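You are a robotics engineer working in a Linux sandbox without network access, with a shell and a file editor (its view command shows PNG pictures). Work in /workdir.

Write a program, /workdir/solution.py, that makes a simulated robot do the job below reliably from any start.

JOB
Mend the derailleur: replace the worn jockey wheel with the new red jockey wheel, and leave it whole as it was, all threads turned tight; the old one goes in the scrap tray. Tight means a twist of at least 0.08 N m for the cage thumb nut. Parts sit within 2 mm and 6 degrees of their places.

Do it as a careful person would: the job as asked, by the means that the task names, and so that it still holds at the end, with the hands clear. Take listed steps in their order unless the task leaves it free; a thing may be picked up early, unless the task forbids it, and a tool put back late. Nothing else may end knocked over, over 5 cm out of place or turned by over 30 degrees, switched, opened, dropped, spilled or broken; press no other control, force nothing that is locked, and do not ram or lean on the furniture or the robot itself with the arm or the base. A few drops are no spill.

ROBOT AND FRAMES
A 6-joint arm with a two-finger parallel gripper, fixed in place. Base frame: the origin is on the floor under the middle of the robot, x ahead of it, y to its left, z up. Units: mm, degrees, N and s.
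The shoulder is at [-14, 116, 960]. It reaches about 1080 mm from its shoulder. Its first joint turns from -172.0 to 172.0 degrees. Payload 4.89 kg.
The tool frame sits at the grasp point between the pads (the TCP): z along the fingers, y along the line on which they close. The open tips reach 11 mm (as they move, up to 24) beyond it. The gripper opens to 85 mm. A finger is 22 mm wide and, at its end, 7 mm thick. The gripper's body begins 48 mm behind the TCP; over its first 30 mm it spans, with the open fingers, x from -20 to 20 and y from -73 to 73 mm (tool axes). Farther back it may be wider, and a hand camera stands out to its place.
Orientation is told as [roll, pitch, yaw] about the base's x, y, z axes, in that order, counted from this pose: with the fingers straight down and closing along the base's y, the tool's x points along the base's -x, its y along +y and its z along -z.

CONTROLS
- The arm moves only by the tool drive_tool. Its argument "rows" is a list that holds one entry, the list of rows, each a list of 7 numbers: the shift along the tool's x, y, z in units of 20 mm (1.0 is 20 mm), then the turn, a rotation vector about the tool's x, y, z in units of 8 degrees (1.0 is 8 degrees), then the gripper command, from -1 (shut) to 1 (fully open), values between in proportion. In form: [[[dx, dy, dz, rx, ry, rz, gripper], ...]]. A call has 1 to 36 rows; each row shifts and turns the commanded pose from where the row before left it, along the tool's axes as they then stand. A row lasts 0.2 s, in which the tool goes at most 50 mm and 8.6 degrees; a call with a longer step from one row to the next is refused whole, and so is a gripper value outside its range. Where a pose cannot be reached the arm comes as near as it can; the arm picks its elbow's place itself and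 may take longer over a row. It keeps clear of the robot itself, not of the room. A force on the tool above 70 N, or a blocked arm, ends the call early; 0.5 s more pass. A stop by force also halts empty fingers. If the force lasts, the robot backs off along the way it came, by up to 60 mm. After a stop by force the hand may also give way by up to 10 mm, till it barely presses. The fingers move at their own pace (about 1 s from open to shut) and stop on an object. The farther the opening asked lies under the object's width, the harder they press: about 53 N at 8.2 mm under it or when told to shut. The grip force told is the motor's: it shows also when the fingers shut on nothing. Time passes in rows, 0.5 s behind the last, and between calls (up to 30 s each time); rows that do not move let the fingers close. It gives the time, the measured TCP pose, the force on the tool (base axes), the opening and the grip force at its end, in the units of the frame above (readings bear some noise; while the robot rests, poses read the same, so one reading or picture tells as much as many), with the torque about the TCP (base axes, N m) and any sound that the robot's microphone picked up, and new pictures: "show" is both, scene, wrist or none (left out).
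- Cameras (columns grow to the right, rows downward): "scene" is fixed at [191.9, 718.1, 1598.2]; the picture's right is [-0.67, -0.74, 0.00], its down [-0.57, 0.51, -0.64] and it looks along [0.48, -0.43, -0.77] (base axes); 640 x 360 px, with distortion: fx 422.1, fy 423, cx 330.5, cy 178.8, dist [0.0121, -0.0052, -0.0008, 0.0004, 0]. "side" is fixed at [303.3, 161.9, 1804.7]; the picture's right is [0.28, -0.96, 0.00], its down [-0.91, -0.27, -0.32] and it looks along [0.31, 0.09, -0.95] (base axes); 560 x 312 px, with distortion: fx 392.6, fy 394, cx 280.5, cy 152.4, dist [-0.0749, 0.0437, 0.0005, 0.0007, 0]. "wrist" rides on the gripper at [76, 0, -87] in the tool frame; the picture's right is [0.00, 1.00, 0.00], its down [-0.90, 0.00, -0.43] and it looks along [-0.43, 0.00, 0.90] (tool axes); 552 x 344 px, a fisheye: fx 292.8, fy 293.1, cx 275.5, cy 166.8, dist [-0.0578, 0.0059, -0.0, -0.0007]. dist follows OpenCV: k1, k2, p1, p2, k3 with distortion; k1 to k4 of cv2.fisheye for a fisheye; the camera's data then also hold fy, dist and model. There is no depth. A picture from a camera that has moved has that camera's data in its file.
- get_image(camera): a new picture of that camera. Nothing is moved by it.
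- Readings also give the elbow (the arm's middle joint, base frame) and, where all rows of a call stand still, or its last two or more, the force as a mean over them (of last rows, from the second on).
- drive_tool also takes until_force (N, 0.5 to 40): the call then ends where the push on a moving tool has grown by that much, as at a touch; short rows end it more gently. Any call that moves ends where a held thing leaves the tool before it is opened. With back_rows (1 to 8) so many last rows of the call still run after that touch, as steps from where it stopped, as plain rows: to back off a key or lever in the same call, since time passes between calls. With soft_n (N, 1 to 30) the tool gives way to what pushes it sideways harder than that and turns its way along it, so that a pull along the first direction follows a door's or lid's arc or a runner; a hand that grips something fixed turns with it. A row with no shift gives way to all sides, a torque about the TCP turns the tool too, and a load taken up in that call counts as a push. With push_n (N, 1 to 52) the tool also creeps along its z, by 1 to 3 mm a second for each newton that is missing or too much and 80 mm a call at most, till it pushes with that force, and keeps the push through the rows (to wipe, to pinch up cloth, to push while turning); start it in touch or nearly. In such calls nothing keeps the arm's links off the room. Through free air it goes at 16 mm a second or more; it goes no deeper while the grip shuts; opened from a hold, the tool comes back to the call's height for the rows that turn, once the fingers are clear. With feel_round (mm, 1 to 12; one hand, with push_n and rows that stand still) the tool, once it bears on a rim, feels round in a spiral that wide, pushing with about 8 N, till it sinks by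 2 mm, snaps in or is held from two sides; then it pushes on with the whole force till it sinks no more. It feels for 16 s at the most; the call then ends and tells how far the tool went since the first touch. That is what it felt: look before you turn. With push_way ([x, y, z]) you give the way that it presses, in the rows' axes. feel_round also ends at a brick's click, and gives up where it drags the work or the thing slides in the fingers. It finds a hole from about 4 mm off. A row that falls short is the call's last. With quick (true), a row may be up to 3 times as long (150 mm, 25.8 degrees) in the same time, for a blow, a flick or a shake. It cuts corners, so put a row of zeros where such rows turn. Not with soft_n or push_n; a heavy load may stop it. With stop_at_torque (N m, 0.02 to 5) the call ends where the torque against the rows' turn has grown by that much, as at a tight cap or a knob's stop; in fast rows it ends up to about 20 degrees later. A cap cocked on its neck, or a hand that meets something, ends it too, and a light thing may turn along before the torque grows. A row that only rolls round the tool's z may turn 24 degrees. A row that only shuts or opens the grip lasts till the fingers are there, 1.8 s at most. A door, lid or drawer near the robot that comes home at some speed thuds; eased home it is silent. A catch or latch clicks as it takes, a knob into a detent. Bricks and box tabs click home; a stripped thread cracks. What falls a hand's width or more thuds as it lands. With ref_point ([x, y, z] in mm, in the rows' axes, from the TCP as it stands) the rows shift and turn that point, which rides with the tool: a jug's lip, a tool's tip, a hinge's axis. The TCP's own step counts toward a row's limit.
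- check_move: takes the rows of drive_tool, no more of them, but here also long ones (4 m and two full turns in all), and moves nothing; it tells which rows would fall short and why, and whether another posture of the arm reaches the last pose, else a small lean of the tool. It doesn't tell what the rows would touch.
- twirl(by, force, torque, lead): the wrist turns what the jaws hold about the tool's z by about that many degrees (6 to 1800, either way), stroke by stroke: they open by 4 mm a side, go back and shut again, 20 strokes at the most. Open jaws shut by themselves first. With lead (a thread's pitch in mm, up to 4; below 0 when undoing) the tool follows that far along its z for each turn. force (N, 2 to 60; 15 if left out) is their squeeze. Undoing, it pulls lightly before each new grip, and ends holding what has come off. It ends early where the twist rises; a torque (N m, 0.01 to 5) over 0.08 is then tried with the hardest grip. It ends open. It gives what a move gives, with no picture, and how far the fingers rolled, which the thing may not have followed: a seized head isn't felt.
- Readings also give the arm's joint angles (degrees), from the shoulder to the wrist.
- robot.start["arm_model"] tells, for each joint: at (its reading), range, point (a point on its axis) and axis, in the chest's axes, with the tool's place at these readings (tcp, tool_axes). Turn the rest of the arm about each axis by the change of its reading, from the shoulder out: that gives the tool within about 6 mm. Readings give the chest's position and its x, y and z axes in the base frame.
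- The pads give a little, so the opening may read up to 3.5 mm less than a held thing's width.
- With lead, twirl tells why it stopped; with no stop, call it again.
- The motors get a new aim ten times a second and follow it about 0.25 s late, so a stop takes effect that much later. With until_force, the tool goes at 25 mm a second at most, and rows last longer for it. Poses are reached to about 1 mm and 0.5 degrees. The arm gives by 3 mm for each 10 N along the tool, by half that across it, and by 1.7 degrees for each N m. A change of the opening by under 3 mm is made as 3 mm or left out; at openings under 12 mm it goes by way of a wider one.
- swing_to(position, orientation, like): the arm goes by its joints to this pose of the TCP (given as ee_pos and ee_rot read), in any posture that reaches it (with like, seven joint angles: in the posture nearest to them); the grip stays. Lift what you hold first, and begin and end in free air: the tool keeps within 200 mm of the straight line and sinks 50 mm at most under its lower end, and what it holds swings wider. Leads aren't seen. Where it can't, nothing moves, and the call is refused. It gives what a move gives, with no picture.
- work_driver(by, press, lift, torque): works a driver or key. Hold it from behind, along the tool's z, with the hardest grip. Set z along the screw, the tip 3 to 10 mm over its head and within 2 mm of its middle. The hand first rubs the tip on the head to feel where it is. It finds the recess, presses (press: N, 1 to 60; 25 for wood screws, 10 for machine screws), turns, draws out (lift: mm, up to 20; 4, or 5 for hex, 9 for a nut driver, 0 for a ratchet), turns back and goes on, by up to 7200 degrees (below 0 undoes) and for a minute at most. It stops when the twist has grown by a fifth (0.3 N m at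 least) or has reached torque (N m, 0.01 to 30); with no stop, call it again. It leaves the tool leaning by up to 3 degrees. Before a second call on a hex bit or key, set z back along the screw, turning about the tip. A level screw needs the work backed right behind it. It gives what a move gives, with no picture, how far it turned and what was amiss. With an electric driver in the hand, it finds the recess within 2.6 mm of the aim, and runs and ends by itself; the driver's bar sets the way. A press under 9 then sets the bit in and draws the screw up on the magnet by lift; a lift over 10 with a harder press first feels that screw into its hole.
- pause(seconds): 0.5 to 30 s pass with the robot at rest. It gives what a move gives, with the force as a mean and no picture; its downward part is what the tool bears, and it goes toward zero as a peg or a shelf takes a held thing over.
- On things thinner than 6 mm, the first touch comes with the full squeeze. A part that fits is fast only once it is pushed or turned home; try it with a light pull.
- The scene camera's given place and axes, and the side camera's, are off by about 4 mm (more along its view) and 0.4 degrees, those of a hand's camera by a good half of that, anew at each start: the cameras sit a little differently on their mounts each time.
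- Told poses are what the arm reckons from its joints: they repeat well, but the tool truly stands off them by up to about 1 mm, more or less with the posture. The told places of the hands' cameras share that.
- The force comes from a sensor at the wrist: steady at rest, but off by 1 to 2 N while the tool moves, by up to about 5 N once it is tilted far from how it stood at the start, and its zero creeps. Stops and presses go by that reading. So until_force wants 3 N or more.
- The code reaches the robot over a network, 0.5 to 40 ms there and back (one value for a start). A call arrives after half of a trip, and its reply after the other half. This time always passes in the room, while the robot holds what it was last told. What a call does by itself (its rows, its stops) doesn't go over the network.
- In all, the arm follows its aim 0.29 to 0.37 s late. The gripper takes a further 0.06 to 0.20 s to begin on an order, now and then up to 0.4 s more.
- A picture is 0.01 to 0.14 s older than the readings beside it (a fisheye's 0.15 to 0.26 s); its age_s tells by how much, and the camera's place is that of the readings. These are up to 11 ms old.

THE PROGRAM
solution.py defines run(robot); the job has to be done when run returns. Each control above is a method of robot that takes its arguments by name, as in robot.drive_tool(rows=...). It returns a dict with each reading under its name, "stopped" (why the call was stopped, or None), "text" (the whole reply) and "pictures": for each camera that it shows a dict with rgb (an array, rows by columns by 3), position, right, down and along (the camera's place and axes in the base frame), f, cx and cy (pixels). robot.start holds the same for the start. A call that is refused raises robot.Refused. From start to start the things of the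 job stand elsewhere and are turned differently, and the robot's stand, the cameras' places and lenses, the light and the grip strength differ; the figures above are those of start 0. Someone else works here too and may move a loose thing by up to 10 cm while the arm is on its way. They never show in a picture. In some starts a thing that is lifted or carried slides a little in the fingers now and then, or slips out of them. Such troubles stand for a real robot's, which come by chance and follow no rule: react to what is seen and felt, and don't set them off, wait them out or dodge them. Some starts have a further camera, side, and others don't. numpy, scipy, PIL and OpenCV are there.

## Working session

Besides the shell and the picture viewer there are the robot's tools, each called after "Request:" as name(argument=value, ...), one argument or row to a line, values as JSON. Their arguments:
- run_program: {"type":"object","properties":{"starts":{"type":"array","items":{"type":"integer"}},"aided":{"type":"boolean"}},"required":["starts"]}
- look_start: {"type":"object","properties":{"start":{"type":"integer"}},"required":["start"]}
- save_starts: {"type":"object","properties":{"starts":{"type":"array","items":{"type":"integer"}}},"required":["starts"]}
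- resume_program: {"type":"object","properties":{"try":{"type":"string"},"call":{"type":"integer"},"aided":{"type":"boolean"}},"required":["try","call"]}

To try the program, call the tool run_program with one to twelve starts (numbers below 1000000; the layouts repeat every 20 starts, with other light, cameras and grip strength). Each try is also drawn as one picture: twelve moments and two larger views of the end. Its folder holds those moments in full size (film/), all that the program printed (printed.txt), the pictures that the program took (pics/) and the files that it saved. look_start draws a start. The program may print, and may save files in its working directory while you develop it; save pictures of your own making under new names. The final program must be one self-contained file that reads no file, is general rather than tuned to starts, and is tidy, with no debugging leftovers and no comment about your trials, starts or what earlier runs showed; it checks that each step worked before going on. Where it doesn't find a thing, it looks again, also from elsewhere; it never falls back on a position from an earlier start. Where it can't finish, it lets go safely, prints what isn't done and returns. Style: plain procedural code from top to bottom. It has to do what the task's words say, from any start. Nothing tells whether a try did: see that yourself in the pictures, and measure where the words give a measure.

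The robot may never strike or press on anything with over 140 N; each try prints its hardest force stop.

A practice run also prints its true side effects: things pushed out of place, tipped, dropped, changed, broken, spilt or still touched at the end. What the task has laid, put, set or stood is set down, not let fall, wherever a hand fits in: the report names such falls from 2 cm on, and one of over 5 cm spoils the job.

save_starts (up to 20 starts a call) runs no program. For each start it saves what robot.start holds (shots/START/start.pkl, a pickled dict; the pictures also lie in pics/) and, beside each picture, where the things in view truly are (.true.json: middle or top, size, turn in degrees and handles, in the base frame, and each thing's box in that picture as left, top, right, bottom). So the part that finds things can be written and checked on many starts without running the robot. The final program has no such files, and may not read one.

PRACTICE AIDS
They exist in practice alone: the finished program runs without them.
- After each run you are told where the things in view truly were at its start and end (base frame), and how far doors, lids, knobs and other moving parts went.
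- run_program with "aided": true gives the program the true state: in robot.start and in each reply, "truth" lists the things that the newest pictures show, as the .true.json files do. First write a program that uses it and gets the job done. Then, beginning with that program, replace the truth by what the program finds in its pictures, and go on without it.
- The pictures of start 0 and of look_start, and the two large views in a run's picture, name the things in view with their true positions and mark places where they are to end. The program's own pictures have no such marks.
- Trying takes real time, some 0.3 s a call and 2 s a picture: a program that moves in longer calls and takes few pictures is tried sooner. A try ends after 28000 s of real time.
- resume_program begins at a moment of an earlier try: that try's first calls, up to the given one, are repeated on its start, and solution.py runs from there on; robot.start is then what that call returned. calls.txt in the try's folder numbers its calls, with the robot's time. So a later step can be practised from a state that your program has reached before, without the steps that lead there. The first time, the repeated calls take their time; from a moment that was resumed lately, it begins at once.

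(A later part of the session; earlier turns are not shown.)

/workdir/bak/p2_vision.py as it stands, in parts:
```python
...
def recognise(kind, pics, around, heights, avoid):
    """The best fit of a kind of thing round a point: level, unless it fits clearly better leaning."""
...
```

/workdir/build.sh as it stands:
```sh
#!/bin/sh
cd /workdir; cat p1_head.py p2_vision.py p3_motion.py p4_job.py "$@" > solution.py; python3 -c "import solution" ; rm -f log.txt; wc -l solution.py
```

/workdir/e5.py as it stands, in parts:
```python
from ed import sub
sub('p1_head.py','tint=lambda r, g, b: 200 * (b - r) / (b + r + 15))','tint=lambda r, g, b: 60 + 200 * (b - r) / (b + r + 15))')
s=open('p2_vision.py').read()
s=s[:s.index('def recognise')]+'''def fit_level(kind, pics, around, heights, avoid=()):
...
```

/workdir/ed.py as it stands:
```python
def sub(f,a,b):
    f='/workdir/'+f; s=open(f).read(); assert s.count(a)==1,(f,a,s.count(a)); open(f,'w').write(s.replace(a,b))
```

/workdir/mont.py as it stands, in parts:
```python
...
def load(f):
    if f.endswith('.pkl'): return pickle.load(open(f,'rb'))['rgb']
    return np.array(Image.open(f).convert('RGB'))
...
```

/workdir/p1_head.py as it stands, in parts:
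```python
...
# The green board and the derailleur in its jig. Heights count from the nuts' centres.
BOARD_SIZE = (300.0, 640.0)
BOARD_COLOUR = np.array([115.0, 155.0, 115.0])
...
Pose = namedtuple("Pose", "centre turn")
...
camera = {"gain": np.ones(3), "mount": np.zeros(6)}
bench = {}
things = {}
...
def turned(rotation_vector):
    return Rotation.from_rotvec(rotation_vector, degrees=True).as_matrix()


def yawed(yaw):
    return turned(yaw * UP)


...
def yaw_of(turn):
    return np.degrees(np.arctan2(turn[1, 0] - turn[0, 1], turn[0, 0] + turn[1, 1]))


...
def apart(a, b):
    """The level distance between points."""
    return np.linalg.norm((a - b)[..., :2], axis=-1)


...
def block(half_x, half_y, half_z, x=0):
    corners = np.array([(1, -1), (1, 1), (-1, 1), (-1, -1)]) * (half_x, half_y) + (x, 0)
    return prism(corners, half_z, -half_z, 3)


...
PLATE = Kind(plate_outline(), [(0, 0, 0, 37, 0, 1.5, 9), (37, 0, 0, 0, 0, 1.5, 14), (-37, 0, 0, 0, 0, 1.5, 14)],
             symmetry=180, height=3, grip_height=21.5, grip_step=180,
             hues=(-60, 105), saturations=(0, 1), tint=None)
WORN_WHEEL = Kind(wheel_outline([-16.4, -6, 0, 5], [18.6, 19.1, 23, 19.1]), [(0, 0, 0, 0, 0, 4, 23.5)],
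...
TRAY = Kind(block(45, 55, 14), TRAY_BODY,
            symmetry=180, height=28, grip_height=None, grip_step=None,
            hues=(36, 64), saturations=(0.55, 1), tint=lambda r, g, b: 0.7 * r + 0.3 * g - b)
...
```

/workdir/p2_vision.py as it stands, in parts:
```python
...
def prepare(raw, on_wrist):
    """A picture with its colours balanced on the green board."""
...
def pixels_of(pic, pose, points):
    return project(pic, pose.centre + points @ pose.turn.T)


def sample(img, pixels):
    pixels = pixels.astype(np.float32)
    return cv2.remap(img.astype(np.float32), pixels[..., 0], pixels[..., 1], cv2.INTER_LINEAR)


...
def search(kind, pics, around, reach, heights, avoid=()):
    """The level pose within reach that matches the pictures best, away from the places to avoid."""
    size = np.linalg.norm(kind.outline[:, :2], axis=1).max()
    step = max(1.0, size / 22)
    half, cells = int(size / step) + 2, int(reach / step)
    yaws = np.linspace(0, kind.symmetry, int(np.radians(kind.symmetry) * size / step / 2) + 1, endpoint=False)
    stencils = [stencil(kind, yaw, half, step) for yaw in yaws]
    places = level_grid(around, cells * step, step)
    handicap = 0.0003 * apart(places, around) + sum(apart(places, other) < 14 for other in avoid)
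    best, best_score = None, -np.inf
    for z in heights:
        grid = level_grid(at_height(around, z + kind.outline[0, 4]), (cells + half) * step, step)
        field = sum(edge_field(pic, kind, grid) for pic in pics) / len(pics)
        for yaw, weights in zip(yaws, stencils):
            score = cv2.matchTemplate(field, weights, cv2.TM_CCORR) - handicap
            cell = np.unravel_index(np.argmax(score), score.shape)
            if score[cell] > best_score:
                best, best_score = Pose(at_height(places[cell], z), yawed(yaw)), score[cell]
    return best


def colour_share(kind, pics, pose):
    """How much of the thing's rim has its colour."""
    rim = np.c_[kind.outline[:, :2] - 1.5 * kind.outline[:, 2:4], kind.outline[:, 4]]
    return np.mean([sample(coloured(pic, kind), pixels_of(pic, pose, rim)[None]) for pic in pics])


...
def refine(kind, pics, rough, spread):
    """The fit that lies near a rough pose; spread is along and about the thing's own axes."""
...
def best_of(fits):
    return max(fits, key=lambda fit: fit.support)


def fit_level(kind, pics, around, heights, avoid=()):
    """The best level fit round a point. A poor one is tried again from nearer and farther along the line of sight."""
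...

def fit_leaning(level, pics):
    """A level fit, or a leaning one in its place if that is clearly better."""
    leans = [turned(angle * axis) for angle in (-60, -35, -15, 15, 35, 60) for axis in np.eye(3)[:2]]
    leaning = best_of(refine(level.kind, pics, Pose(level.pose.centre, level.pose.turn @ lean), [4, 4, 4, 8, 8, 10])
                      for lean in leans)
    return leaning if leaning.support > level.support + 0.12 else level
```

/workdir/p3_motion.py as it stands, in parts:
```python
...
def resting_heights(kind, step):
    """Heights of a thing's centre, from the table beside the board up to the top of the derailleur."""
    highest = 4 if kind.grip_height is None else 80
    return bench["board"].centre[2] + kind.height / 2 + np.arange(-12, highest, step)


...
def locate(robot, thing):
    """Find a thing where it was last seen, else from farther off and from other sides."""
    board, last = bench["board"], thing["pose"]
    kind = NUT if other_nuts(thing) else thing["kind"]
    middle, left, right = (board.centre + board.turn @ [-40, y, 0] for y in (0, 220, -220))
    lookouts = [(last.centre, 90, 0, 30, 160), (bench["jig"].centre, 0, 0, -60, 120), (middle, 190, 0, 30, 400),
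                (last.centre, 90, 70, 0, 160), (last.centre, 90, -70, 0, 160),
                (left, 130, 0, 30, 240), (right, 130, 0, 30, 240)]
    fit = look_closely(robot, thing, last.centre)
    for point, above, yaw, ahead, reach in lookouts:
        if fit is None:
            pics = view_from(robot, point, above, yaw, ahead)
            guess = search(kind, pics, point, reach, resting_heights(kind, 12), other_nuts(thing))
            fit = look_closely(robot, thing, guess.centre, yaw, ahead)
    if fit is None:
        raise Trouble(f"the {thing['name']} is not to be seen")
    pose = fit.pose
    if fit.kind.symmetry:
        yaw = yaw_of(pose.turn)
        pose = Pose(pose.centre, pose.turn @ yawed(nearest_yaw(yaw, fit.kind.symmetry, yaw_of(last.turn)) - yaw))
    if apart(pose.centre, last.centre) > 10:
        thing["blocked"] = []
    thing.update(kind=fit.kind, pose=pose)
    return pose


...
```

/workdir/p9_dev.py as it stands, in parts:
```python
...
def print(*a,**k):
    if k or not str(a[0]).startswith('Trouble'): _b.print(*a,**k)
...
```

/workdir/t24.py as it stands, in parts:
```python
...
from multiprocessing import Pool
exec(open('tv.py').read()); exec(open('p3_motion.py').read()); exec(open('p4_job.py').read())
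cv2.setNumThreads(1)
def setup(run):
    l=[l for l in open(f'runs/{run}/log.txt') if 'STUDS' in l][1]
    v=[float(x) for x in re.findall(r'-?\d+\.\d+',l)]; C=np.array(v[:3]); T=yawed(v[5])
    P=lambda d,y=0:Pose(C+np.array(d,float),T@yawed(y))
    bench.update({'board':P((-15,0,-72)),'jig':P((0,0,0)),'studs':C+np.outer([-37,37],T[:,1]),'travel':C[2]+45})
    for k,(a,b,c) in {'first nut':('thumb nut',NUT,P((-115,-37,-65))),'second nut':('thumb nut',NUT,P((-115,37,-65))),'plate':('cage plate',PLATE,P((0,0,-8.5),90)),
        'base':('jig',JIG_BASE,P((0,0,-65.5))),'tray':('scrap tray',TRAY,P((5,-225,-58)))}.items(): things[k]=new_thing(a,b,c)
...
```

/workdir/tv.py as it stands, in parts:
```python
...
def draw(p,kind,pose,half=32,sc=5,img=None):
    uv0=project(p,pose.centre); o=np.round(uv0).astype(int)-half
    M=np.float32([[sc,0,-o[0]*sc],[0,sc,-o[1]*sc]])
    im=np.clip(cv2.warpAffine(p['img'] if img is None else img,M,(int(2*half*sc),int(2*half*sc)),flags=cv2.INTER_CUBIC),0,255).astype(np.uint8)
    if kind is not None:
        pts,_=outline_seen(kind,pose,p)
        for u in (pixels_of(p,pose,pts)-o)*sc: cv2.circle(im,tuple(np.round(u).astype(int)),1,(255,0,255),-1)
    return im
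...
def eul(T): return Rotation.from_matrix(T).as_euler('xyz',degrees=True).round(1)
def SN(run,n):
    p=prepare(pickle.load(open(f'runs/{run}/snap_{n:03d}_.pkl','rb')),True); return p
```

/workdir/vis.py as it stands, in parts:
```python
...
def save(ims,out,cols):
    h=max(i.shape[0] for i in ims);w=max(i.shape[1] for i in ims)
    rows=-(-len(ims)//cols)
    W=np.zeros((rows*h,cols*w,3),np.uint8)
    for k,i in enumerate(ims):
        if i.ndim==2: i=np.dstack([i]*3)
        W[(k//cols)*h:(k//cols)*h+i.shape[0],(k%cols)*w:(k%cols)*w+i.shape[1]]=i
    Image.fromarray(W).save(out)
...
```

```bash
cd /workdir && n=$(grep -n "^DROP" runs/025_start2/log.txt | tail -1 | cut -d: -f1); sed -n "$n,\$p" runs/025_start2/log.txt | grep -v "refine\|drive" | head -60 | cut -c1-120; echo; n=$(grep -n "^DROP" runs/025_start7/log.txt | head -1 | cut -d: -f1); sed -n "$n,\$p" runs/025_start7/log.txt | grep -v "refine\|drive" | head -70 | cut -c1-120
```

```text
DROP row 0 of 8 from (536 547 869) to (630 351 869)
   LETGO (571.7 473.0 845.4)(-0.1 -0.2 92.3)
      #272 pause {'seconds': 2} t 797.9 (571.4 473.1 868.5) (0.1 0.2 -87.8) F (0.6 0.2 -0.2) Tz 0.02 gap 28.4 0.1 
TROUBLE the cage plate has slipped out of the fingers
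STEP fit_plate call 272 t 797.9
      #274 pic 71
      #276 pic 72
    recog jig (629.4 349.8 758.8)(0.0 -0.0 0.2) sup 0.95 col 0.93
  LOCATE jig (629.4 349.8 758.8)(0.0 -0.0 0.2) TRUE (630 350 790) y-90.0 t0
  JIG (630.0 350.2 823.5)(0.0 -0.0 -0.1)
      #278 pic 73
      #280 pic 74
    recog plate (645.1 447.6 826.4)(0.0 0.0 150.4) sup 0.15 col 0.45
      #282 pic 75
      #284 pic 76
      #286 pic 77
      #288 pic 78
    recog plate (627.1 348.5 818.7)(-0.0 0.0 87.5) sup 0.40 col 0.91
      #290 pic 79
      #292 pic 80
      #294 pic 81
      #296 pic 82
    recog plate (640.7 348.7 794.3)(0.0 0.0 90.8) sup 0.41 col 0.92
      #298 pic 83
      #300 pic 84
      #302 pic 85
      #304 pic 86
    recog plate (665.4 121.4 776.3)(0.0 0.0 89.3) sup 0.41 col 1.00
      #306 pic 87
      #308 pic 88
    recog plate (668.1 123.4 778.6)(-0.0 -0.0 89.2) sup 0.40 col 0.99
  LOCATE cage plate (668.5 123.4 780.5)(73.9 -8.6 91.8) TRUE (532 544 772) y-87.0 t90
      -
  SHOVE (650.1 77.1 810.0)(0.0 0.0 8.3) by (49 7 0) cost -31.0 lack 0.0
      #317 pic 89
      #319 pic 90
    recog plate (669.8 122.8 775.3)(0.0 -0.0 90.3) sup 0.42 col 0.99
      #321 pic 91
      #323 pic 92
      #325 pic 93
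      #327 pic 94
    recog plate (666.2 123.6 786.1)(0.0 -0.0 89.9) sup 0.44 col 0.99
      #329 pic 95
      #331 pic 96
      #333 pic 97
      #335 pic 98
    recog plate (651.1 345.0 748.7)(0.0 0.0 90.4) sup 0.38 col 0.91
      #337 pic 99
      #339 pic 100
      #341 pic 101
      #343 pic 102
    recog plate (662.2 120.0 786.5)(0.0 0.0 89.4) sup 0.41 col 0.99
      #345 pic 103
      #347 pic 104
      #349 pic 105
      #351 pic 106
    recog plate (668.9 123.3 773.5)(-0.0 -0.0 90.7) sup 0.40 col 1.00
      #353 pic 107
      #355 pic 108
      #357 pic 109

DROP row 0 of 8 from (630 350 869) to (535 550 869)
   LETGO (595.0 424.8 848.4)(0.0 0.1 90.1)
      #102 pause {'seconds': 2} t 550.9 (595.0 425.0 868.4) (0.0 -0.1 90.0) F (0.7 -0.8 -0.1) Tz 0.0 gap 27.5 0.1 
TROUBLE the cage plate has slipped out of the fingers
STEP take_off_plate call 102 t 550.9
      #104 pic 24
      #106 pic 25
    recog plate (625.4 353.2 828.6)(-0.0 0.0 88.1) sup 0.41 col 0.92
      #108 pic 26
      #110 pic 27
    recog plate (627.1 349.0 821.7)(-0.0 -0.0 83.0) sup 0.34 col 0.96
      #112 pic 28
      #114 pic 29
      #116 pic 30
      #118 pic 31
    recog plate (628.7 348.6 817.2)(0.0 0.0 83.3) sup 0.30 col 0.98
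      #120 pic 32
      #122 pic 33
      #124 pic 34
      #126 pic 35
    recog plate (629.3 349.9 822.1)(-0.0 0.0 88.6) sup 0.49 col 1.00
      #128 pic 36
      #130 pic 37
    recog plate (680.3 346.3 821.8)(-0.0 0.0 95.1) sup 0.25 col 0.98
      #132 pic 38
      #134 pic 39
    recog plate (629.9 349.8 820.6)(-0.0 -0.0 88.2) sup 0.53 col 1.00
      #136 pic 40
      #138 pic 41
      #140 pic 42
      #142 pic 43
    recog plate (632.9 350.1 805.8)(-0.0 0.0 85.9) sup 0.37 col 0.99
      #144 pic 44
      #146 pic 45
      #148 pic 46
      #150 pic 47
    recog plate (632.9 344.6 812.7)(-0.0 0.0 81.5) sup 0.31 col 0.87
      #152 pic 48
      #154 pic 49
      #156 pic 50
      #158 pic 51
    recog plate (630.0 349.4 820.8)(-0.0 0.0 88.4) sup 0.46 col 0.89
      #160 pic 52
      #162 pic 53
      #164 pic 54
      #166 pic 55
    recog plate (633.2 351.8 806.1)(-0.0 -0.0 85.8) sup 0.37 col 1.00
      #168 pic 56
      #170 pic 57
      #172 pic 58
      #174 pic 59
    recog plate (669.9 125.3 774.5)(-0.0 0.0 92.2) sup 0.36 col 0.97
  LOCATE cage plate (672.7 126.1 768.5)(81.2 -3.4 91.6) TRUE (627 350 826) y-92.0 t60
      -
  SHOVE (655.4 83.3 803.4)(0.0 0.0 4.5) by (50 4 0) cost -32.2 lack 0.0
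      #183 pic 60
      #185 pic 61
    recog plate (696.8 126.1 778.3)(0.0 0.0 106.1) sup 0.40 col 0.99
      #187 pic 62
      #189 pic 63
      #191 pic 64
      #193 pic 65
    recog plate (695.2 129.3 781.6)(0.0 -0.0 107.9) sup 0.35 col 0.96
      #195 pic 66
      #197 pic 67
      #199 pic 68
      #201 pic 69
    recog plate (628.0 349.4 824.5)(-0.0 0.0 88.6) sup 0.54 col 0.99
      #203 pic 70
      #205 pic 71
```

```bash
cd /workdir && cat > t26.py <<'E'
exec(open('tv.py').read())
from PIL import Image
r=lambda run,n:np.clip(SN(run,n)['img'],0,255).astype(np.uint8)
Image.fromarray(np.vstack([np.hstack([r('025_start2',74),r('025_start2',76)]),np.hstack([r('025_start7',24),r('025_start7',25)])])).save('v.png')
E
python3 t26.py
```

```text
(no output)
```

View /workdir/v.png

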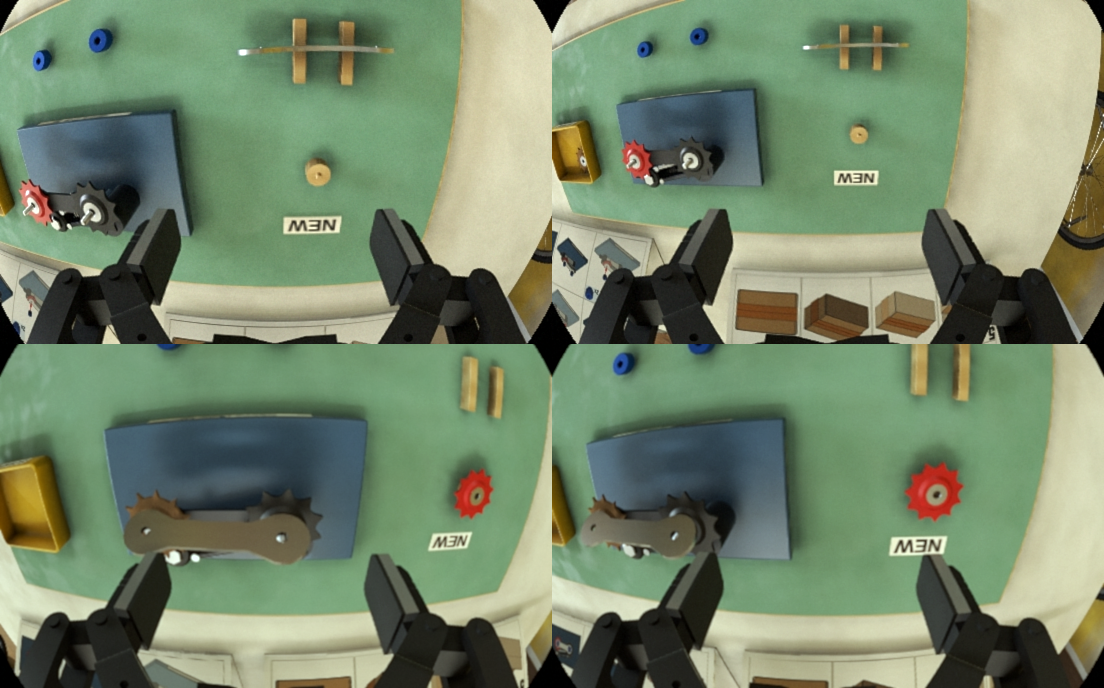

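```bash
cd /workdir && cat > t27.py <<'E'
exec(open('t24.py').read().split("def one")[0])
import collections
runs=[r for r in sorted(glob.glob('runs/0[12]*')) if glob.glob(r+'/snap_*_.pkl')]
for r in runs:
    S=[];T=[]
    for f in sorted(glob.glob(r+'/snap_*_.pkl'))[::3]:
        raw=pickle.load(open(f,'rb'))
        if raw.get('model')!='fisheye' or not raw.get('truth'): continue
        p=prepare(raw,True); camera['mount']=raw['mount']
        hsv=cv2.cvtColor(p['img'],cv2.COLOR_RGB2HSV)
        for t in raw['truth']:
            if 'centre' not in t: continue
            for name,kind,L,yo in (('plate',PLATE,S,0),('scrap tray',TRAY,T,90)):
                if name in t['name'] and t['tilt']==0 and np.linalg.norm(np.array(t['centre'])-p['position'])<260:
                    rim=np.c_[kind.outline[:,:2]-(3 if kind is PLATE else 1.5)*kind.outline[:,2:4],kind.outline[:,4]]
                    px=pixels_of(p,Pose(np.array(t['centre'],float),yawed(t['yaw']+yo)),rim)
                    if (px.min()>5) and px[:,0].max()<545 and px[:,1].max()<200: L.append(np.median(sample(hsv,px[None])[0],0))
    q=lambda L:'-' if not L else f"n{len(L)} sat {np.percentile(np.array(L)[:,1],[0,50,100]).round(2)} val {np.percentile(np.array(L)[:,2],[0,50,100]).round()}"
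    print(r[5:],'plate',q(S),'| tray',q(T))
E
python3 t27.py 2>&1 | tail -32
```

```text
010_start7 plate n14 sat [0.09 0.18 0.36] val [128. 147. 178.] | tray n5 sat [0.6  0.73 0.76] val [192. 193. 197.]
011_start7 plate n4 sat [0.1  0.14 0.24] val [138. 147. 167.] | tray n5 sat [0.72 0.73 0.77] val [194. 197. 198.]
011_start8 plate n4 sat [0.13 0.16 0.27] val [126. 151. 182.] | tray n5 sat [0.73 0.76 0.76] val [207. 216. 220.]
012_start11 plate n9 sat [0.12 0.16 0.42] val [109. 148. 181.] | tray n4 sat [0.57 0.64 0.72] val [173. 189. 192.]
012_start12 plate n8 sat [0.14 0.16 0.38] val [110. 139. 178.] | tray n6 sat [0.62 0.67 0.74] val [183. 200. 210.]
012_start13 plate n5 sat [0.14 0.15 0.37] val [ 96. 142. 175.] | tray n1 sat [0.73 0.73 0.73] val [170. 170. 170.]
012_start14 plate n8 sat [0.11 0.15 0.33] val [105. 157. 275.] | tray n4 sat [0.7  0.74 0.75] val [177. 192. 196.]
012_start16 plate n7 sat [0.15 0.16 0.4 ] val [108. 147. 172.] | tray n6 sat [0.62 0.71 0.75] val [163. 186. 190.]
012_start17 plate n8 sat [0.17 0.19 0.42] val [105. 134. 170.] | tray n6 sat [0.63 0.75 0.76] val [185. 191. 203.]
012_start18 plate n8 sat [0.13 0.16 0.37] val [110. 135. 163.] | tray n6 sat [0.66 0.73 0.75] val [190. 200. 203.]
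012_start9 plate n8 sat [0.16 0.19 0.37] val [111. 151. 192.] | tray n6 sat [0.72 0.76 0.77] val [169. 181. 186.]
013_start9 plate n41 sat [0.13 0.18 0.6 ] val [100. 167. 256.] | tray n20 sat [0.62 0.71 0.79] val [165. 179. 187.]
015_start13 plate n8 sat [0.16 0.17 0.28] val [101. 165. 178.] | tray -
015_start16 plate n6 sat [0.14 0.19 0.32] val [111. 139. 163.] | tray n7 sat [0.64 0.71 0.74] val [183. 188. 192.]
016_start13 plate - | tray -
017_start13 plate n5 sat [0.17 0.21 0.22] val [133. 142. 156.] | tray -
018_start13 plate n1 sat [0.18 0.18 0.18] val [142. 142. 142.] | tray -
019_start16 plate n1 sat [0.16 0.16 0.16] val [160. 160. 160.] | tray -
020_start16 plate - | tray -
021_start16 plate - | tray n1 sat [0.6 0.6 0.6] val [179. 179. 179.]
022_start15 plate n7 sat [0.11 0.14 0.42] val [109. 134. 174.] | tray n5 sat [0.59 0.67 0.7 ] val [197. 201. 204.]
022_start3 plate n7 sat [0.14 0.19 0.36] val [115. 149. 173.] | tray n6 sat [0.61 0.75 0.78] val [199. 204. 208.]
023_start1 plate n28 sat [0.09 0.15 0.5 ] val [109. 153. 281.] | tray n7 sat [0.66 0.69 0.75] val [181. 190. 197.]
023_start10 plate n17 sat [0.1  0.23 0.42] val [121. 145. 187.] | tray n4 sat [0.72 0.74 0.75] val [191. 192. 194.]
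024_start4 plate n21 sat [0.09 0.16 0.49] val [111. 148. 253.] | tray n10 sat [0.62 0.65 0.74] val [190. 193. 198.]
024_start5 plate n26 sat [0.13 0.18 0.48] val [112. 139. 164.] | tray n10 sat [0.64 0.73 0.77] val [176. 177. 180.]
025_start2 plate n7 sat [0.12 0.17 0.56] val [113. 151. 173.] | tray n17 sat [0.63 0.7  0.78] val [168. 189. 212.]
025_start7 plate n18 sat [0.1  0.22 0.53] val [113. 137. 279.] | tray n4 sat [0.63 0.7  0.72] val [185. 189. 194.]
```

```bash
cd /workdir && python3 - <<'E'
from ed import sub
sub('p1_head.py','hues=(-60, 105), saturations=(0, 1), tint=None','hues=(-60, 105), saturations=(0, 0.55), tint=None')
E
cat > t28.py <<'E'
exec(open('t24.py').read().split("def one")[0])
from PIL import Image
ims=[]
for run,ns,c,y,lean in [('025_start7',(24,26,30,34,38),(627,350,826),88,-60),('025_start2',(73,75,79),(532,544,772),93,90)]:
    setup(run)
    for n in ns:
        pics=[SN(run,n),SN(run,n+1)]; camera['mount']=pics[0]['mount']
        true=Pose(np.array(c,float),yawed(y)@turned([lean,0,0]))
        f=refine(PLATE,pics,true,[4,4,4,8,8,10])
        lv=fit_level(PLATE,pics,np.array(c,float),resting_heights(PLATE,6)); le=fit_leaning(lv,pics)
        print(run,n,pics[0]['ee'][0].round(),'from true',round(f.support,2),f.pose.centre.round(1),eul(f.pose.turn),round(colour_share(PLATE,pics,f.pose),2),'| level',round(lv.support,2),lv.pose.centre.round(),'lean',round(le.support,2),le.pose.centre.round(),eul(le.pose.turn))
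        if len(ims)<2 or run.endswith('2') and len(ims)<4: ims.append(np.hstack([draw(p,PLATE,f.pose,half=110,sc=2.5)[150:400] for p in pics]))
Image.fromarray(np.vstack(ims)).save('v.png')
E
python3 t28.py
```

```text
025_start7 24 [625. 380. 869.] from true 0.66 [626.6 349.7 826.1] [-58.7  -0.4  88.3] 1.0 | level 0.44 [632. 347. 816.] lean 0.59 [627. 350. 825.] [-60.4   0.8  87.9]
025_start7 26 [656. 306. 868.] from true 0.81 [626.6 349.7 826.3] [-58.6  -0.7  88.5] 1.0 | level 0.32 [628. 348. 819.] lean 0.46 [627. 349. 825.] [-62.2  -1.8  87.5]
025_start7 30 [658. 303. 869.] from true 0.82 [626.6 350.  826.1] [-58.7  -0.7  88.5] 1.0 | level 0.4 [634. 350. 805.] lean 0.4 [634. 350. 805.] [ 0.   0.  86.3]
025_start7 34 [633. 300. 868.] from true 0.72 [627.  350.  825.9] [-58.3  -0.7  88.7] 1.0 | level 0.49 [630. 350. 821.] lean 0.73 [627. 350. 826.] [-58.2  -0.7  88.7]
025_start7 38 [619. 301. 868.] from true 0.71 [627.  349.7 825.9] [-57.8  -0.8  88.7] 1.0 | level 0.56 [630. 350. 821.] lean 0.7 [627. 350. 826.] [-58.   -0.7  88.6]
025_start2 73 [602. 428. 869.] from true 0.88 [532.9 543.9 769.4] [85.7 -0.8 93.2] 0.79 | level 0.08 [551. 617. 821.] lean 0.08 [551. 617. 821.] [ 0.  -0.  24.1]
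025_start2 75 [602. 428. 959.] from true 0.6 [531.3 546.9 771.6] [93.8  6.9 95. ] 0.87 | level 0.19 [542. 626. 816.] lean 0.19 [542. 626. 816.] [ 0.  -0.   2.4]
025_start2 79 [570. 304. 869.] from true 0.65 [531.7 545.1 774.4] [85.6 -1.8 93.3] 0.71 | level 0.2 [460. 523. 763.] lean 0.69 [463. 520. 759.] [-68.2  -1.1  91.4]
```

View /workdir/v.png

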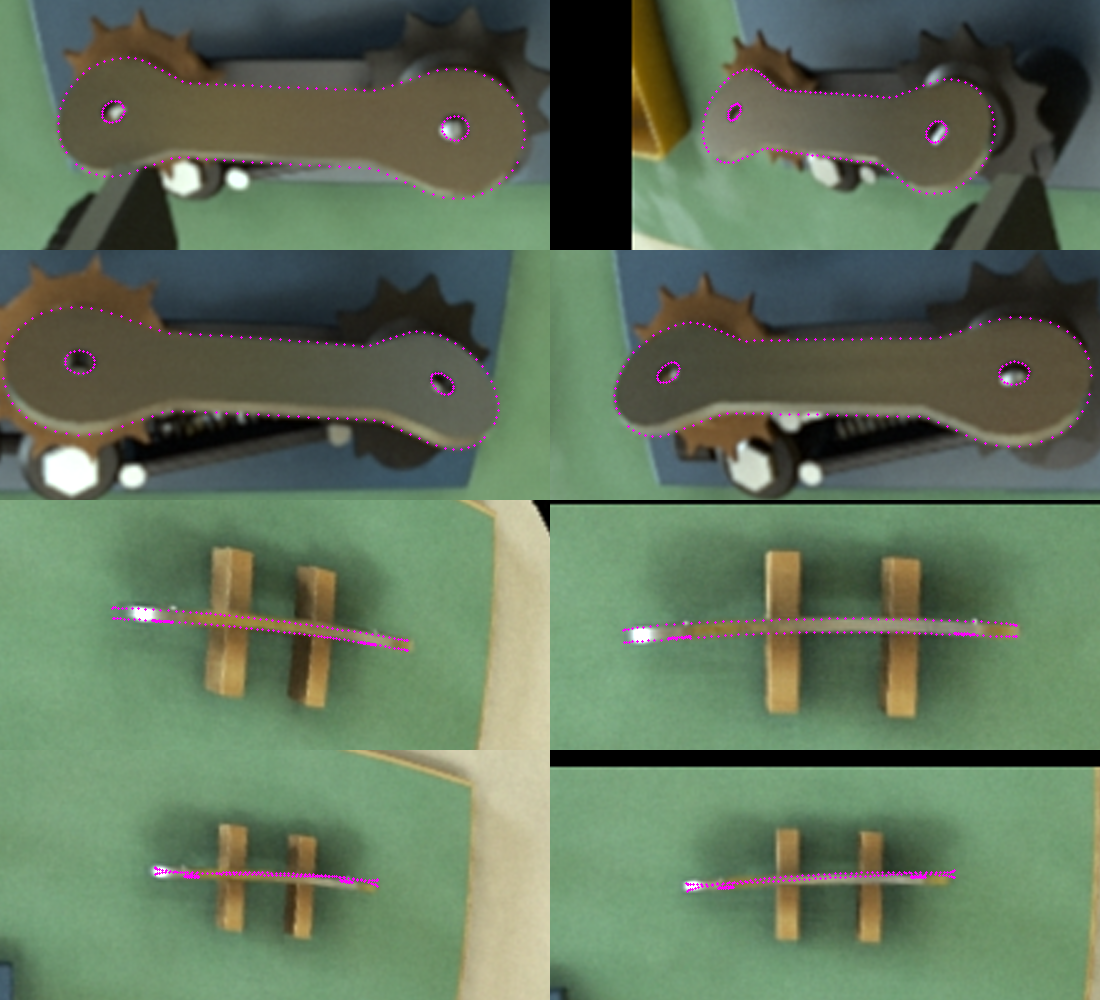

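```bash
cd /workdir && cat > e.py <<'E'
from ed import sub
s=open('p2_vision.py').read()
s=s[:s.index('def fit_leaning')]+'''def fit_leaning(level, pics):
    """A level fit, or a leaning one in its place if that is clearly better. Seen edge-on, any line would do for it."""
    def facing(fit):
        sights = np.array([pic["position"] for pic in pics]) - fit.pose.centre
        return np.max(np.abs(sights @ fit.pose.turn[:, 2]) / np.linalg.norm(sights, axis=1))

    (centre, turn), spread = level.pose, [4, 4, 4, 8, 8, 10]
    leans = [turned(angle * axis) for angle in (-85, -60, -35, -15, 15, 35, 60, 85) for axis in np.eye(3)[:2]]
    fits = [refine(level.kind, pics, Pose(centre, turn @ lean), spread) for lean in leans]
    for _ in range(2):
        fits = sorted((fit for fit in fits if facing(fit) > 0.35), key=lambda fit: fit.support)[-3:]
        fits += [refine(level.kind, pics, fit.pose, spread) for fit in fits]
    return best_of([level] + [fit for fit in fits if facing(fit) > 0.35 and fit.support > level.support + 0.12])
'''
open('p2_vision.py','w').write(s)
sub('p3_motion.py','''    lookouts = [(last.centre, 90, 0, 30, 160), (bench["jig"].centre, 0, 0, -60, 120), (middle, 190, 0, 30, 400),
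                (last.centre, 90, 70, 0, 160), (last.centre, 90, -70, 0, 160),
                (left, 130, 0, 30, 240), (right, 130, 0, 30, 240)]
''','''    lookouts = [(last.centre, 90, 0, 30, 160), (bench["jig"].centre, 0, 0, -60, 120), (middle, 190, 0, 30, 400),
                (last.centre, 0, 0, -120, 140), (last.centre, 40, 70, -90, 160), (last.centre, 40, -70, -90, 160),
                (left, 130, 0, 30, 240), (right, 130, 0, 30, 240)]
''')
E
python3 e.py; python3 t28.py; cat mkres.py; ls runs/025_start2/state_*
```

```text
025_start7 24 [625. 380. 869.] from true 0.66 [626.6 349.7 826.1] [-58.7  -0.4  88.3] 1.0 | level 0.44 [632. 347. 816.] lean 0.66 [627. 350. 826.] [-58.6  -0.4  88.3]
025_start7 26 [656. 306. 868.] from true 0.81 [626.6 349.7 826.3] [-58.6  -0.7  88.5] 1.0 | level 0.32 [628. 348. 819.] lean 0.8 [627. 350. 826.] [-58.6  -0.8  88.6]
025_start7 30 [658. 303. 869.] from true 0.82 [626.6 350.  826.1] [-58.7  -0.7  88.5] 1.0 | level 0.4 [634. 350. 805.] lean 0.55 [629. 351. 818.] [-57.8 -11.9  91.5]
025_start7 34 [633. 300. 868.] from true 0.72 [627.  350.  825.9] [-58.3  -0.7  88.7] 1.0 | level 0.49 [630. 350. 821.] lean 0.74 [627. 350. 826.] [-58.3  -0.7  88.7]
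025_start7 38 [619. 301. 868.] from true 0.71 [627.  349.7 825.9] [-57.8  -0.8  88.7] 1.0 | level 0.56 [630. 350. 821.] lean 0.72 [627. 350. 826.] [-57.7  -0.7  88.7]
025_start2 73 [602. 428. 869.] from true 0.88 [532.9 543.9 769.4] [85.7 -0.8 93.2] 0.79 | level 0.08 [551. 617. 821.] lean 0.08 [551. 617. 821.] [ 0.  -0.  24.1]
025_start2 75 [602. 428. 959.] from true 0.6 [531.3 546.9 771.6] [93.8  6.9 95. ] 0.87 | level 0.19 [542. 626. 816.] lean 0.19 [542. 626. 816.] [ 0.  -0.   2.4]
025_start2 79 [570. 304. 869.] from true 0.65 [531.7 545.1 774.4] [85.6 -1.8 93.3] 0.71 | level 0.2 [460. 523. 763.] lean 0.36 [462. 524. 758.] [ 68.2 -49.1  89.4]
# usage: mkres.py RUN CALL STEPINDEX [NSTEPS] [thing=x,y,z] -> p7_resume.py
import sys,pickle,base64,re,os,numpy as np
exec(open('p1_head.py').read())
run,call,first=sys.argv[1],sys.argv[2],int(sys.argv[3]); n=int(sys.argv[4]) if len(sys.argv)>4 else 20
f=f'runs/{run}/state_{call}.pkl'
if os.path.exists(f): st=pickle.load(open(f,'rb'))
else:
    l=[l for l in open(f'runs/{run}/log.txt') if 'STUDS' in l][1]
    v=[float(x) for x in re.findall(r'-?\d+\.\d+',l)]; C=np.array(v[:3]); T=yawed(v[5])
    P=lambda d,y=0:('P',C+np.array(d,float),T@yawed(y))
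    th={'first nut':('thumb nut','NUT',P((-115,-37,-65))),'second nut':('thumb nut','NUT',P((-115,37,-65))),'plate':('cage plate','PLATE',P((-95,200,-59),90)),
        'worn':('worn wheel','WORN_WHEEL',P((0,-37,-14))),'base':('jig','JIG_BASE',P((0,0,-65.5))),'new':('new wheel','NEW_WHEEL',P((-5,200,-56))),'tray':('scrap tray','TRAY',P((5,-225,-58))),'rests':('rest','RESTS',P((-95,200,-66.2),90))}
    th={k:dict(name=a,kind=('K',b),pose=c,blocked=[]) for k,(a,b,c) in th.items()}
    for a in sys.argv[5:]:
        k,p=a.split('='); th[k]['pose']=('P',np.array(eval(p),float),th[k]['pose'][2])
    st=dict(camera=dict(gain=np.ones(3),mount=np.array(v[6:12])),bench={'board':P((-15,0,-72)),'jig':P((0,0,0)),'studs':C+np.outer([-37,37],T[:,1]),'travel':C[2]+45,'wheel turn':yawed(-16)},things=th)
src=open('p4_job.py').read(); body=src[src.index('def run(robot):'):]
body=body.replace('    while steps and','    _restore(robot); steps=steps[%d:%d]\n    while steps and'%(first,first+n))
open('p7_resume.py','w').write(f'''
import pickle as _pk0, base64 as _b64
def _restore(robot):
    st=_pk0.loads(_b64.b64decode({base64.b64encode(pickle.dumps(st))!r}))
    u=lambda d:{{k:Pose(*v[1:]) if type(v) is tuple and v[0]=='P' else globals()[v[1]] if type(v) is tuple else v for k,v in d.items()}}
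    camera.update(st['camera']); bench.update(u(st['bench'])); things.update({{k:u(v) for k,v in st['things'].items()}})
    hand['opening']=robot.start['finger_gap']
'''+body)
runs/025_start2/state_0.pkl
runs/025_start2/state_100.pkl
runs/025_start2/state_1024.pkl
runs/025_start2/state_1073.pkl
runs/025_start2/state_121.pkl
runs/025_start2/state_143.pkl
runs/025_start2/state_169.pkl
runs/025_start2/state_181.pkl
runs/025_start2/state_199.pkl
runs/025_start2/state_231.pkl
runs/025_start2/state_249.pkl
runs/025_start2/state_272.pkl
runs/025_start2/state_28.pkl
runs/025_start2/state_375.pkl
runs/025_start2/state_57.pkl
runs/025_start2/state_612.pkl
runs/025_start2/state_684.pkl
runs/025_start2/state_748.pkl
runs/025_start2/state_816.pkl
runs/025_start2/state_86.pkl
runs/025_start2/state_888.pkl
runs/025_start2/state_956.pkl
```

```bash
cd /workdir && python3 mkres.py 025_start2 272 6 1 && ./build.sh p7_resume.py p9_dev.py && sed -n 270,274p runs/025_start2/calls.txt | cut -c1-120
```

```text
1312 solution.py
270 794.3 s drive_tool
271 795.4 s drive_tool
272 797.9 s pause
273 801.0 s drive_tool
274 801.0 s get_image
```

Request:
resume_program(
  try="025_start2",
  call=272,
  aided=true,
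)

```text
start 2: the program ran to its end; ended at 2322 s after 923 calls; force stops 0; side effects: dr worn was dropped, not set down; picture: runs/026_start2/film.png
truly, at the start (base frame, mm): black jockey wheel middle [630.0, 387.0, 810.0], turned -90.0 degrees; red jockey wheel middle [625.0, 550.0, 768.0], turned -90.0 degrees; cage plate middle [630.0, 350.0, 815.0], turned -90.0 degrees; cage thumb nut middle [630.0, 387.0, 824.0], turned -90.0 degrees; cage thumb nut middle [630.0, 313.0, 824.0], turned -90.0 degrees; worn jockey wheel middle [630.0, 313.0, 810.0], turned -90.0 degrees; scrap top [635.0, 125.0, 756.0], turned -90.0 degrees; scrap tray middle [635.0, 125.0, 766.0], turned -90.0 degrees; derailleur in its jig middle [630.0, 350.0, 790.0], turned -90.0 degrees; derailleur board middle [615.0, 350.0, 754.0], turned -90.0 degrees; derailleur leaflet middle [892.0, 24.0, 873.0], turned -91.0 degrees
truly, at the end (base frame, mm): black jockey wheel middle [630.0, 387.0, 810.0], turned -90.0 degrees; red jockey wheel middle [630.0, 313.0, 810.0], turned -155.0 degrees; cage plate middle [532.0, 544.0, 772.0], turned -87.0 degrees; cage thumb nut middle [514.0, 386.0, 759.0], turned -112.0 degrees; cage thumb nut middle [515.0, 313.0, 759.0], turned -112.0 degrees; worn jockey wheel middle [651.0, 150.0, 760.0], turned -89.0 degrees; scrap top [635.0, 125.0, 756.0], turned -90.0 degrees; scrap tray middle [635.0, 125.0, 766.0], turned -90.0 degrees; derailleur leaflet middle [892.0, 24.0, 873.0], turned -91.0 degrees; derailleur in its jig middle [630.0, 350.0, 790.0], turned -90.0 degrees; derailleur board middle [615.0, 350.0, 754.0], turned -90.0 degrees
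Not done: fit the cage plate.
```

```bash
cd /workdir; grep -v "refine" runs/026_start2/log.txt | awk '/drive/{d=$0;next} /pic/{split(d,a,"[()]"); printf "%s %s (%s)(%s)\n",$2,$3,a[2],a[4]; next} {print}' | head -62 | cut -c1-120
```

```text
STEP fit_plate call 0 t 797.9
pic 1 (659.0 305.2 868.3)(0.1 0.0 0.0)
pic 2 (659.5 394.8 867.7)(-0.1 0.0 -0.1)
    recog jig (629.6 349.8 758.7)(-0.0 -0.0 0.1) sup 0.96 col 0.94
  LOCATE jig (629.6 349.8 758.7)(-0.0 -0.0 0.1) TRUE (630 350 790) y-90.0 t0
  JIG (630.0 350.2 823.5)(0.0 -0.0 -0.1)
pic 3 (601.6 427.7 868.1)(-0.1 0.0 -0.1)
pic 4 (601.2 517.8 868.6)(-0.1 0.0 -0.1)
    recog plate (640.7 449.7 830.5)(-0.0 -0.0 150.3) sup 0.16 col 0.45
pic 5 (601.5 427.8 958.7)(0.0 0.0 -0.1)
pic 6 (601.4 517.9 957.9)(-0.1 0.0 -0.1)
pic 7 (743.1 428.1 868.5)(-0.1 0.0 -0.1)
pic 8 (742.5 517.9 868.7)(-0.1 0.0 0.0)
    recog plate (742.1 472.2 825.1)(0.0 0.0 90.0) sup 0.08 col 1.00
pic 9 (570.2 305.0 868.7)(0.0 0.0 -0.1)
pic 10 (570.3 394.8 868.7)(-0.1 0.0 -0.1)
pic 11 (632.5 304.0 869.0)(0.0 0.0 -0.1)
pic 12 (632.6 395.1 868.8)(-0.1 0.0 -0.1)
    recog plate (753.1 349.6 771.3)(0.0 0.0 88.2) sup 0.20 col 0.99
pic 13 (605.1 308.0 1058.6)(-0.1 0.0 -0.1)
pic 14 (604.7 398.4 1058.1)(-0.1 0.0 -0.1)
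pic 15 (662.3 303.6 868.1)(-0.1 0.0 -0.1)
pic 16 (662.1 393.7 868.6)(-0.1 0.0 -0.1)
    recog plate (629.6 347.0 810.4)(0.0 -0.0 82.7) sup 0.36 col 0.65
pic 17 (450.9 427.9 869.6)(-0.1 -0.1 -0.1)
pic 18 (450.0 517.7 869.4)(-0.1 0.0 -0.1)
pic 19 (341.1 490.0 868.2)(0.2 0.2 0.3)
pic 20 (340.4 580.9 868.6)(0.1 0.2 0.3)
    recog plate (478.3 534.9 727.9)(0.0 -0.0 90.1) sup 0.49 col 0.85
pic 21 (583.1 372.3 908.8)(0.1 0.0 69.9)
pic 22 (498.5 403.7 908.9)(0.0 0.0 69.9)
pic 23 (464.7 411.7 868.6)(0.0 0.0 69.9)
pic 24 (380.5 443.1 868.6)(0.0 0.0 69.9)
    recog plate (402.7 560.9 780.2)(-0.0 -0.0 93.4) sup 0.22 col 0.93
pic 25 (498.5 541.8 908.9)(0.1 -0.1 -70.0)
pic 26 (583.1 572.1 908.8)(0.1 0.0 -69.9)
pic 27 (380.2 498.1 868.9)(0.2 0.0 -69.9)
pic 28 (465.7 528.9 868.2)(0.1 -0.1 -69.9)
    recog plate (430.3 431.0 799.1)(-0.0 0.0 90.1) sup 0.22 col 0.96
pic 29 (354.7 508.0 868.4)(0.2 -0.1 -69.9)
pic 30 (439.9 538.3 868.4)(0.1 -0.1 -69.9)
    recog plate (464.3 402.8 740.5)(0.0 -0.0 86.3) sup 0.33 col 0.85
pic 31 (393.3 479.5 868.7)(0.2 0.0 -69.9)
pic 32 (478.5 510.1 868.6)(0.1 -0.1 -69.9)
    recog plate (448.4 385.5 768.1)(0.0 0.0 87.5) sup 0.25 col 0.97
pic 33 (604.8 526.7 997.9)(0.1 0.1 0.0)
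pic 34 (603.8 617.0 998.2)(0.0 0.0 -0.1)
pic 35 (744.3 510.4 868.0)(0.1 0.1 -0.1)
pic 36 (744.2 601.1 868.3)(0.1 0.0 -0.1)
    recog plate (740.5 546.4 829.3)(0.0 -0.0 90.1) sup 0.08 col 1.00
pic 37 (603.2 87.9 997.5)(0.1 0.0 -0.1)
pic 38 (604.3 177.8 998.7)(0.0 0.1 -0.1)
pic 39 (744.7 71.4 867.9)(0.1 0.1 -0.1)
pic 40 (744.5 161.1 868.1)(0.1 0.0 -0.1)
    recog plate (741.4 125.2 821.2)(-0.0 -0.0 89.4) sup 0.39 col 0.97
TROUBLE the cage plate is not to be seen
STEP fit_plate call 80 t 926.7
pic 41 (658.8 304.9 868.0)(0.1 0.0 -0.1)
pic 42 (658.5 394.1 867.6)(0.0 0.1 -0.1)
    recog jig (629.5 349.8 758.8)(-0.0 -0.0 0.1) sup 0.96 col 0.94
  LOCATE jig (629.5 349.8 758.8)(-0.0 -0.0 0.1) TRUE (630 350 790) y-90.0 t0
  JIG (630.0 350.2 823.5)(0.0 -0.0 -0.1)
```

```bash
cd /workdir && cat > e.py <<'E'
from ed import sub
sub('p2_vision.py','''    """The level pose within reach that matches the pictures best, away from the places to avoid."""''','''    """The level pose within reach that matches the pictures best: rather on the board, and not at a place to avoid."""''')
sub('p2_vision.py','''    handicap = 0.0003 * apart(places, around) + sum(apart(places, other) < 14 for other in avoid)
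''','''    on_board = (places - bench["board"].centre) @ bench["board"].turn[:, :2]
    handicap = (0.0003 * apart(places, around) + 0.2 * np.any(np.abs(on_board) > BOARD_SIZE / 2 - 25, axis=-1)
                + sum(apart(places, other) < 14 for other in avoid))
''')
sub('p1_head.py','BOARD_SIZE = (300.0, 640.0)','BOARD_SIZE = np.array([300.0, 640.0])')
E
python3 e.py; cat > t29.py <<'E'
exec(open('t24.py').read().split("def one")[0])
from PIL import Image
run='026_start2'; setup('025_start2'); last=np.array([571.7,473,845])
for n,reach in ((5,160),(9,120),(13,400),(17,140),(21,160),(25,160),(33,240)):
    pics=[SN(run,n),SN(run,n+1)]; camera['mount']=pics[0]['mount']
    g=search(PLATE,pics,last,reach,resting_heights(PLATE,12))
    f=recognise(things['plate'],pics,g.centre)
    print(n,g.centre.round(),round(yaw_of(g.turn)),f and (f.pose.centre.round(),eul(f.pose.turn),round(f.support,2)))
r=lambda n:np.clip(SN(run,n)['img'],0,255).astype(np.uint8)
Image.fromarray(np.vstack([np.hstack([r(17),r(18)]),np.hstack([r(21),r(26)])])).save('v.png')
E
python3 t29.py
```

```text
5 [713. 473. 825.] 87 None
9 [676. 357. 825.] 87 None
13 [630. 348. 813.] 87 (array([632., 348., 804.]), array([-0. , -0. , 82.1]), np.float64(0.48))
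17 [683. 573. 753.] 82 None
21 [630. 594. 813.] 175 None
25 [715. 605. 825.] 93 None
33 [722. 255. 825.] 93 None
```

View /workdir/v.png

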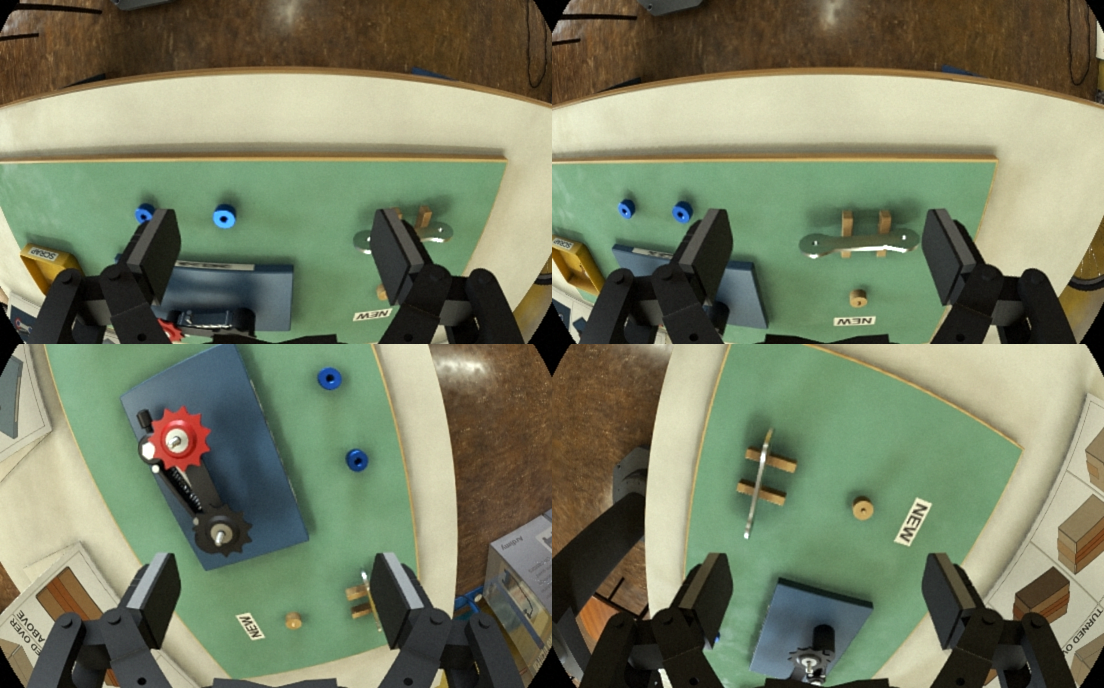

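```bash
cd /workdir && cat > t29.py <<'E'
exec(open('t24.py').read().split("def one")[0])
run='026_start2'; setup('025_start2'); last=np.array([571.7,473,845])
for hy in (1.5,2.5,3.5):
  E=PLATE._replace(outline=block(50,hy,11),height=28)
  for n,reach in ((3,160),(5,160),(5,250),(9,250),(13,400),(25,160),(33,240)):
    pics=[SN(run,n),SN(run,n+1)]; camera['mount']=pics[0]['mount']
    t=time.time(); g=search(E,pics,last,reach,752+np.array([14,20,27])); t=time.time()-t
    f=refine(PLATE,pics,Pose(g.centre,g.turn@turned([90,0,0])),[4,4,4,3,3,10])
    print(hy,n,g.centre.round(),round(yaw_of(g.turn)),(f.pose.centre.round(),eul(f.pose.turn),round(f.support,2)),round(colour_share(PLATE,pics,f.pose),2),round(t,1))
E
python3 t29.py
```

```text
1.5 3 [729. 471. 772.] 93 (array([732., 472., 777.]), array([56.5, -3.1, 93.6]), np.float64(0.53)) 0.83 0.4
1.5 5 [731. 484. 779.] 93 (array([734., 486., 787.]), array([61.7, -2.5, 92.1]), np.float64(0.79)) 1.0 0.4
1.5 5 [733. 484. 779.] 87 (array([736., 484., 785.]), array([61.9,  0.7, 89.3]), np.float64(0.79)) 1.0 0.7
1.5 9 [731. 352. 766.] 87 (array([737., 352., 766.]), array([82.3,  1.5, 86.8]), np.float64(0.19)) 0.44 0.7
1.5 13 [740. 346. 779.] 87 (array([743., 345., 783.]), array([69.5,  1.9, 88.7]), np.float64(0.85)) 1.0 2.1
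1.5 25 [731. 393. 779.] 93 (array([737., 387., 776.]), array([93.8,  4.3, 92.4]), np.float64(0.24)) 0.6 0.4
1.5 33 [738. 600. 779.] 87 (array([739., 599., 784.]), array([65.4, -1.2, 90.7]), np.float64(0.8)) 1.0 0.6
2.5 3 [720. 473. 779.] 93 (array([717., 472., 785.]), array([86.7,  3.1, 90.6]), np.float64(0.23)) 0.41 0.4
2.5 5 [731. 484. 779.] 93 (array([734., 486., 786.]), array([61.9, -2.5, 92. ]), np.float64(0.77)) 1.0 0.4
2.5 5 [733. 484. 779.] 93 (array([735., 486., 785.]), array([61.8, -2.3, 91.8]), np.float64(0.77)) 1.0 0.7
2.5 9 [731. 368. 766.] 93 (array([734., 372., 767.]), array([87.4,  0.8, 93.1]), np.float64(0.21)) 0.41 0.6
2.5 13 [740. 339. 779.] 87 (array([743., 338., 783.]), array([69.6,  3.3, 87.9]), np.float64(0.88)) 1.0 2.0
2.5 25 [731. 391. 779.] 93 (array([736., 383., 777.]), array([94.5,  2.6, 95.8]), np.float64(0.28)) 0.58 0.4
2.5 33 [738. 544. 779.] 93 (array([739., 545., 784.]), array([65. ,  0.5, 89.5]), np.float64(0.81)) 1.0 0.7
3.5 3 [720. 471. 779.] 93 (array([718., 471., 785.]), array([82.8,  0.5, 91.3]), np.float64(0.23)) 0.45 0.4
3.5 5 [731. 484. 779.] 93 (array([734., 486., 787.]), array([61.7, -2.3, 91.9]), np.float64(0.78)) 1.0 0.4
3.5 5 [738. 487. 772.] 87 (array([741., 486., 779.]), array([61.8,  0.5, 89.5]), np.float64(0.8)) 1.0 0.7
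3.5 9 [731. 368. 766.] 87 (array([732., 371., 770.]), array([84.8,  0. , 89.7]), np.float64(0.18)) 0.42 0.7
3.5 13 [679. 122. 772.] 87 (array([680., 120., 773.]), array([77.4, -0.9, 90.2]), np.float64(0.88)) 0.38 2.1
3.5 25 [731. 393. 779.] 93 (array([736., 387., 776.]), array([93. ,  4.2, 92.5]), np.float64(0.21)) 0.61 0.4
3.5 33 [738. 544. 779.] 93 (array([739., 545., 784.]), array([65. ,  0.8, 89.4]), np.float64(0.82)) 1.0 0.7
```

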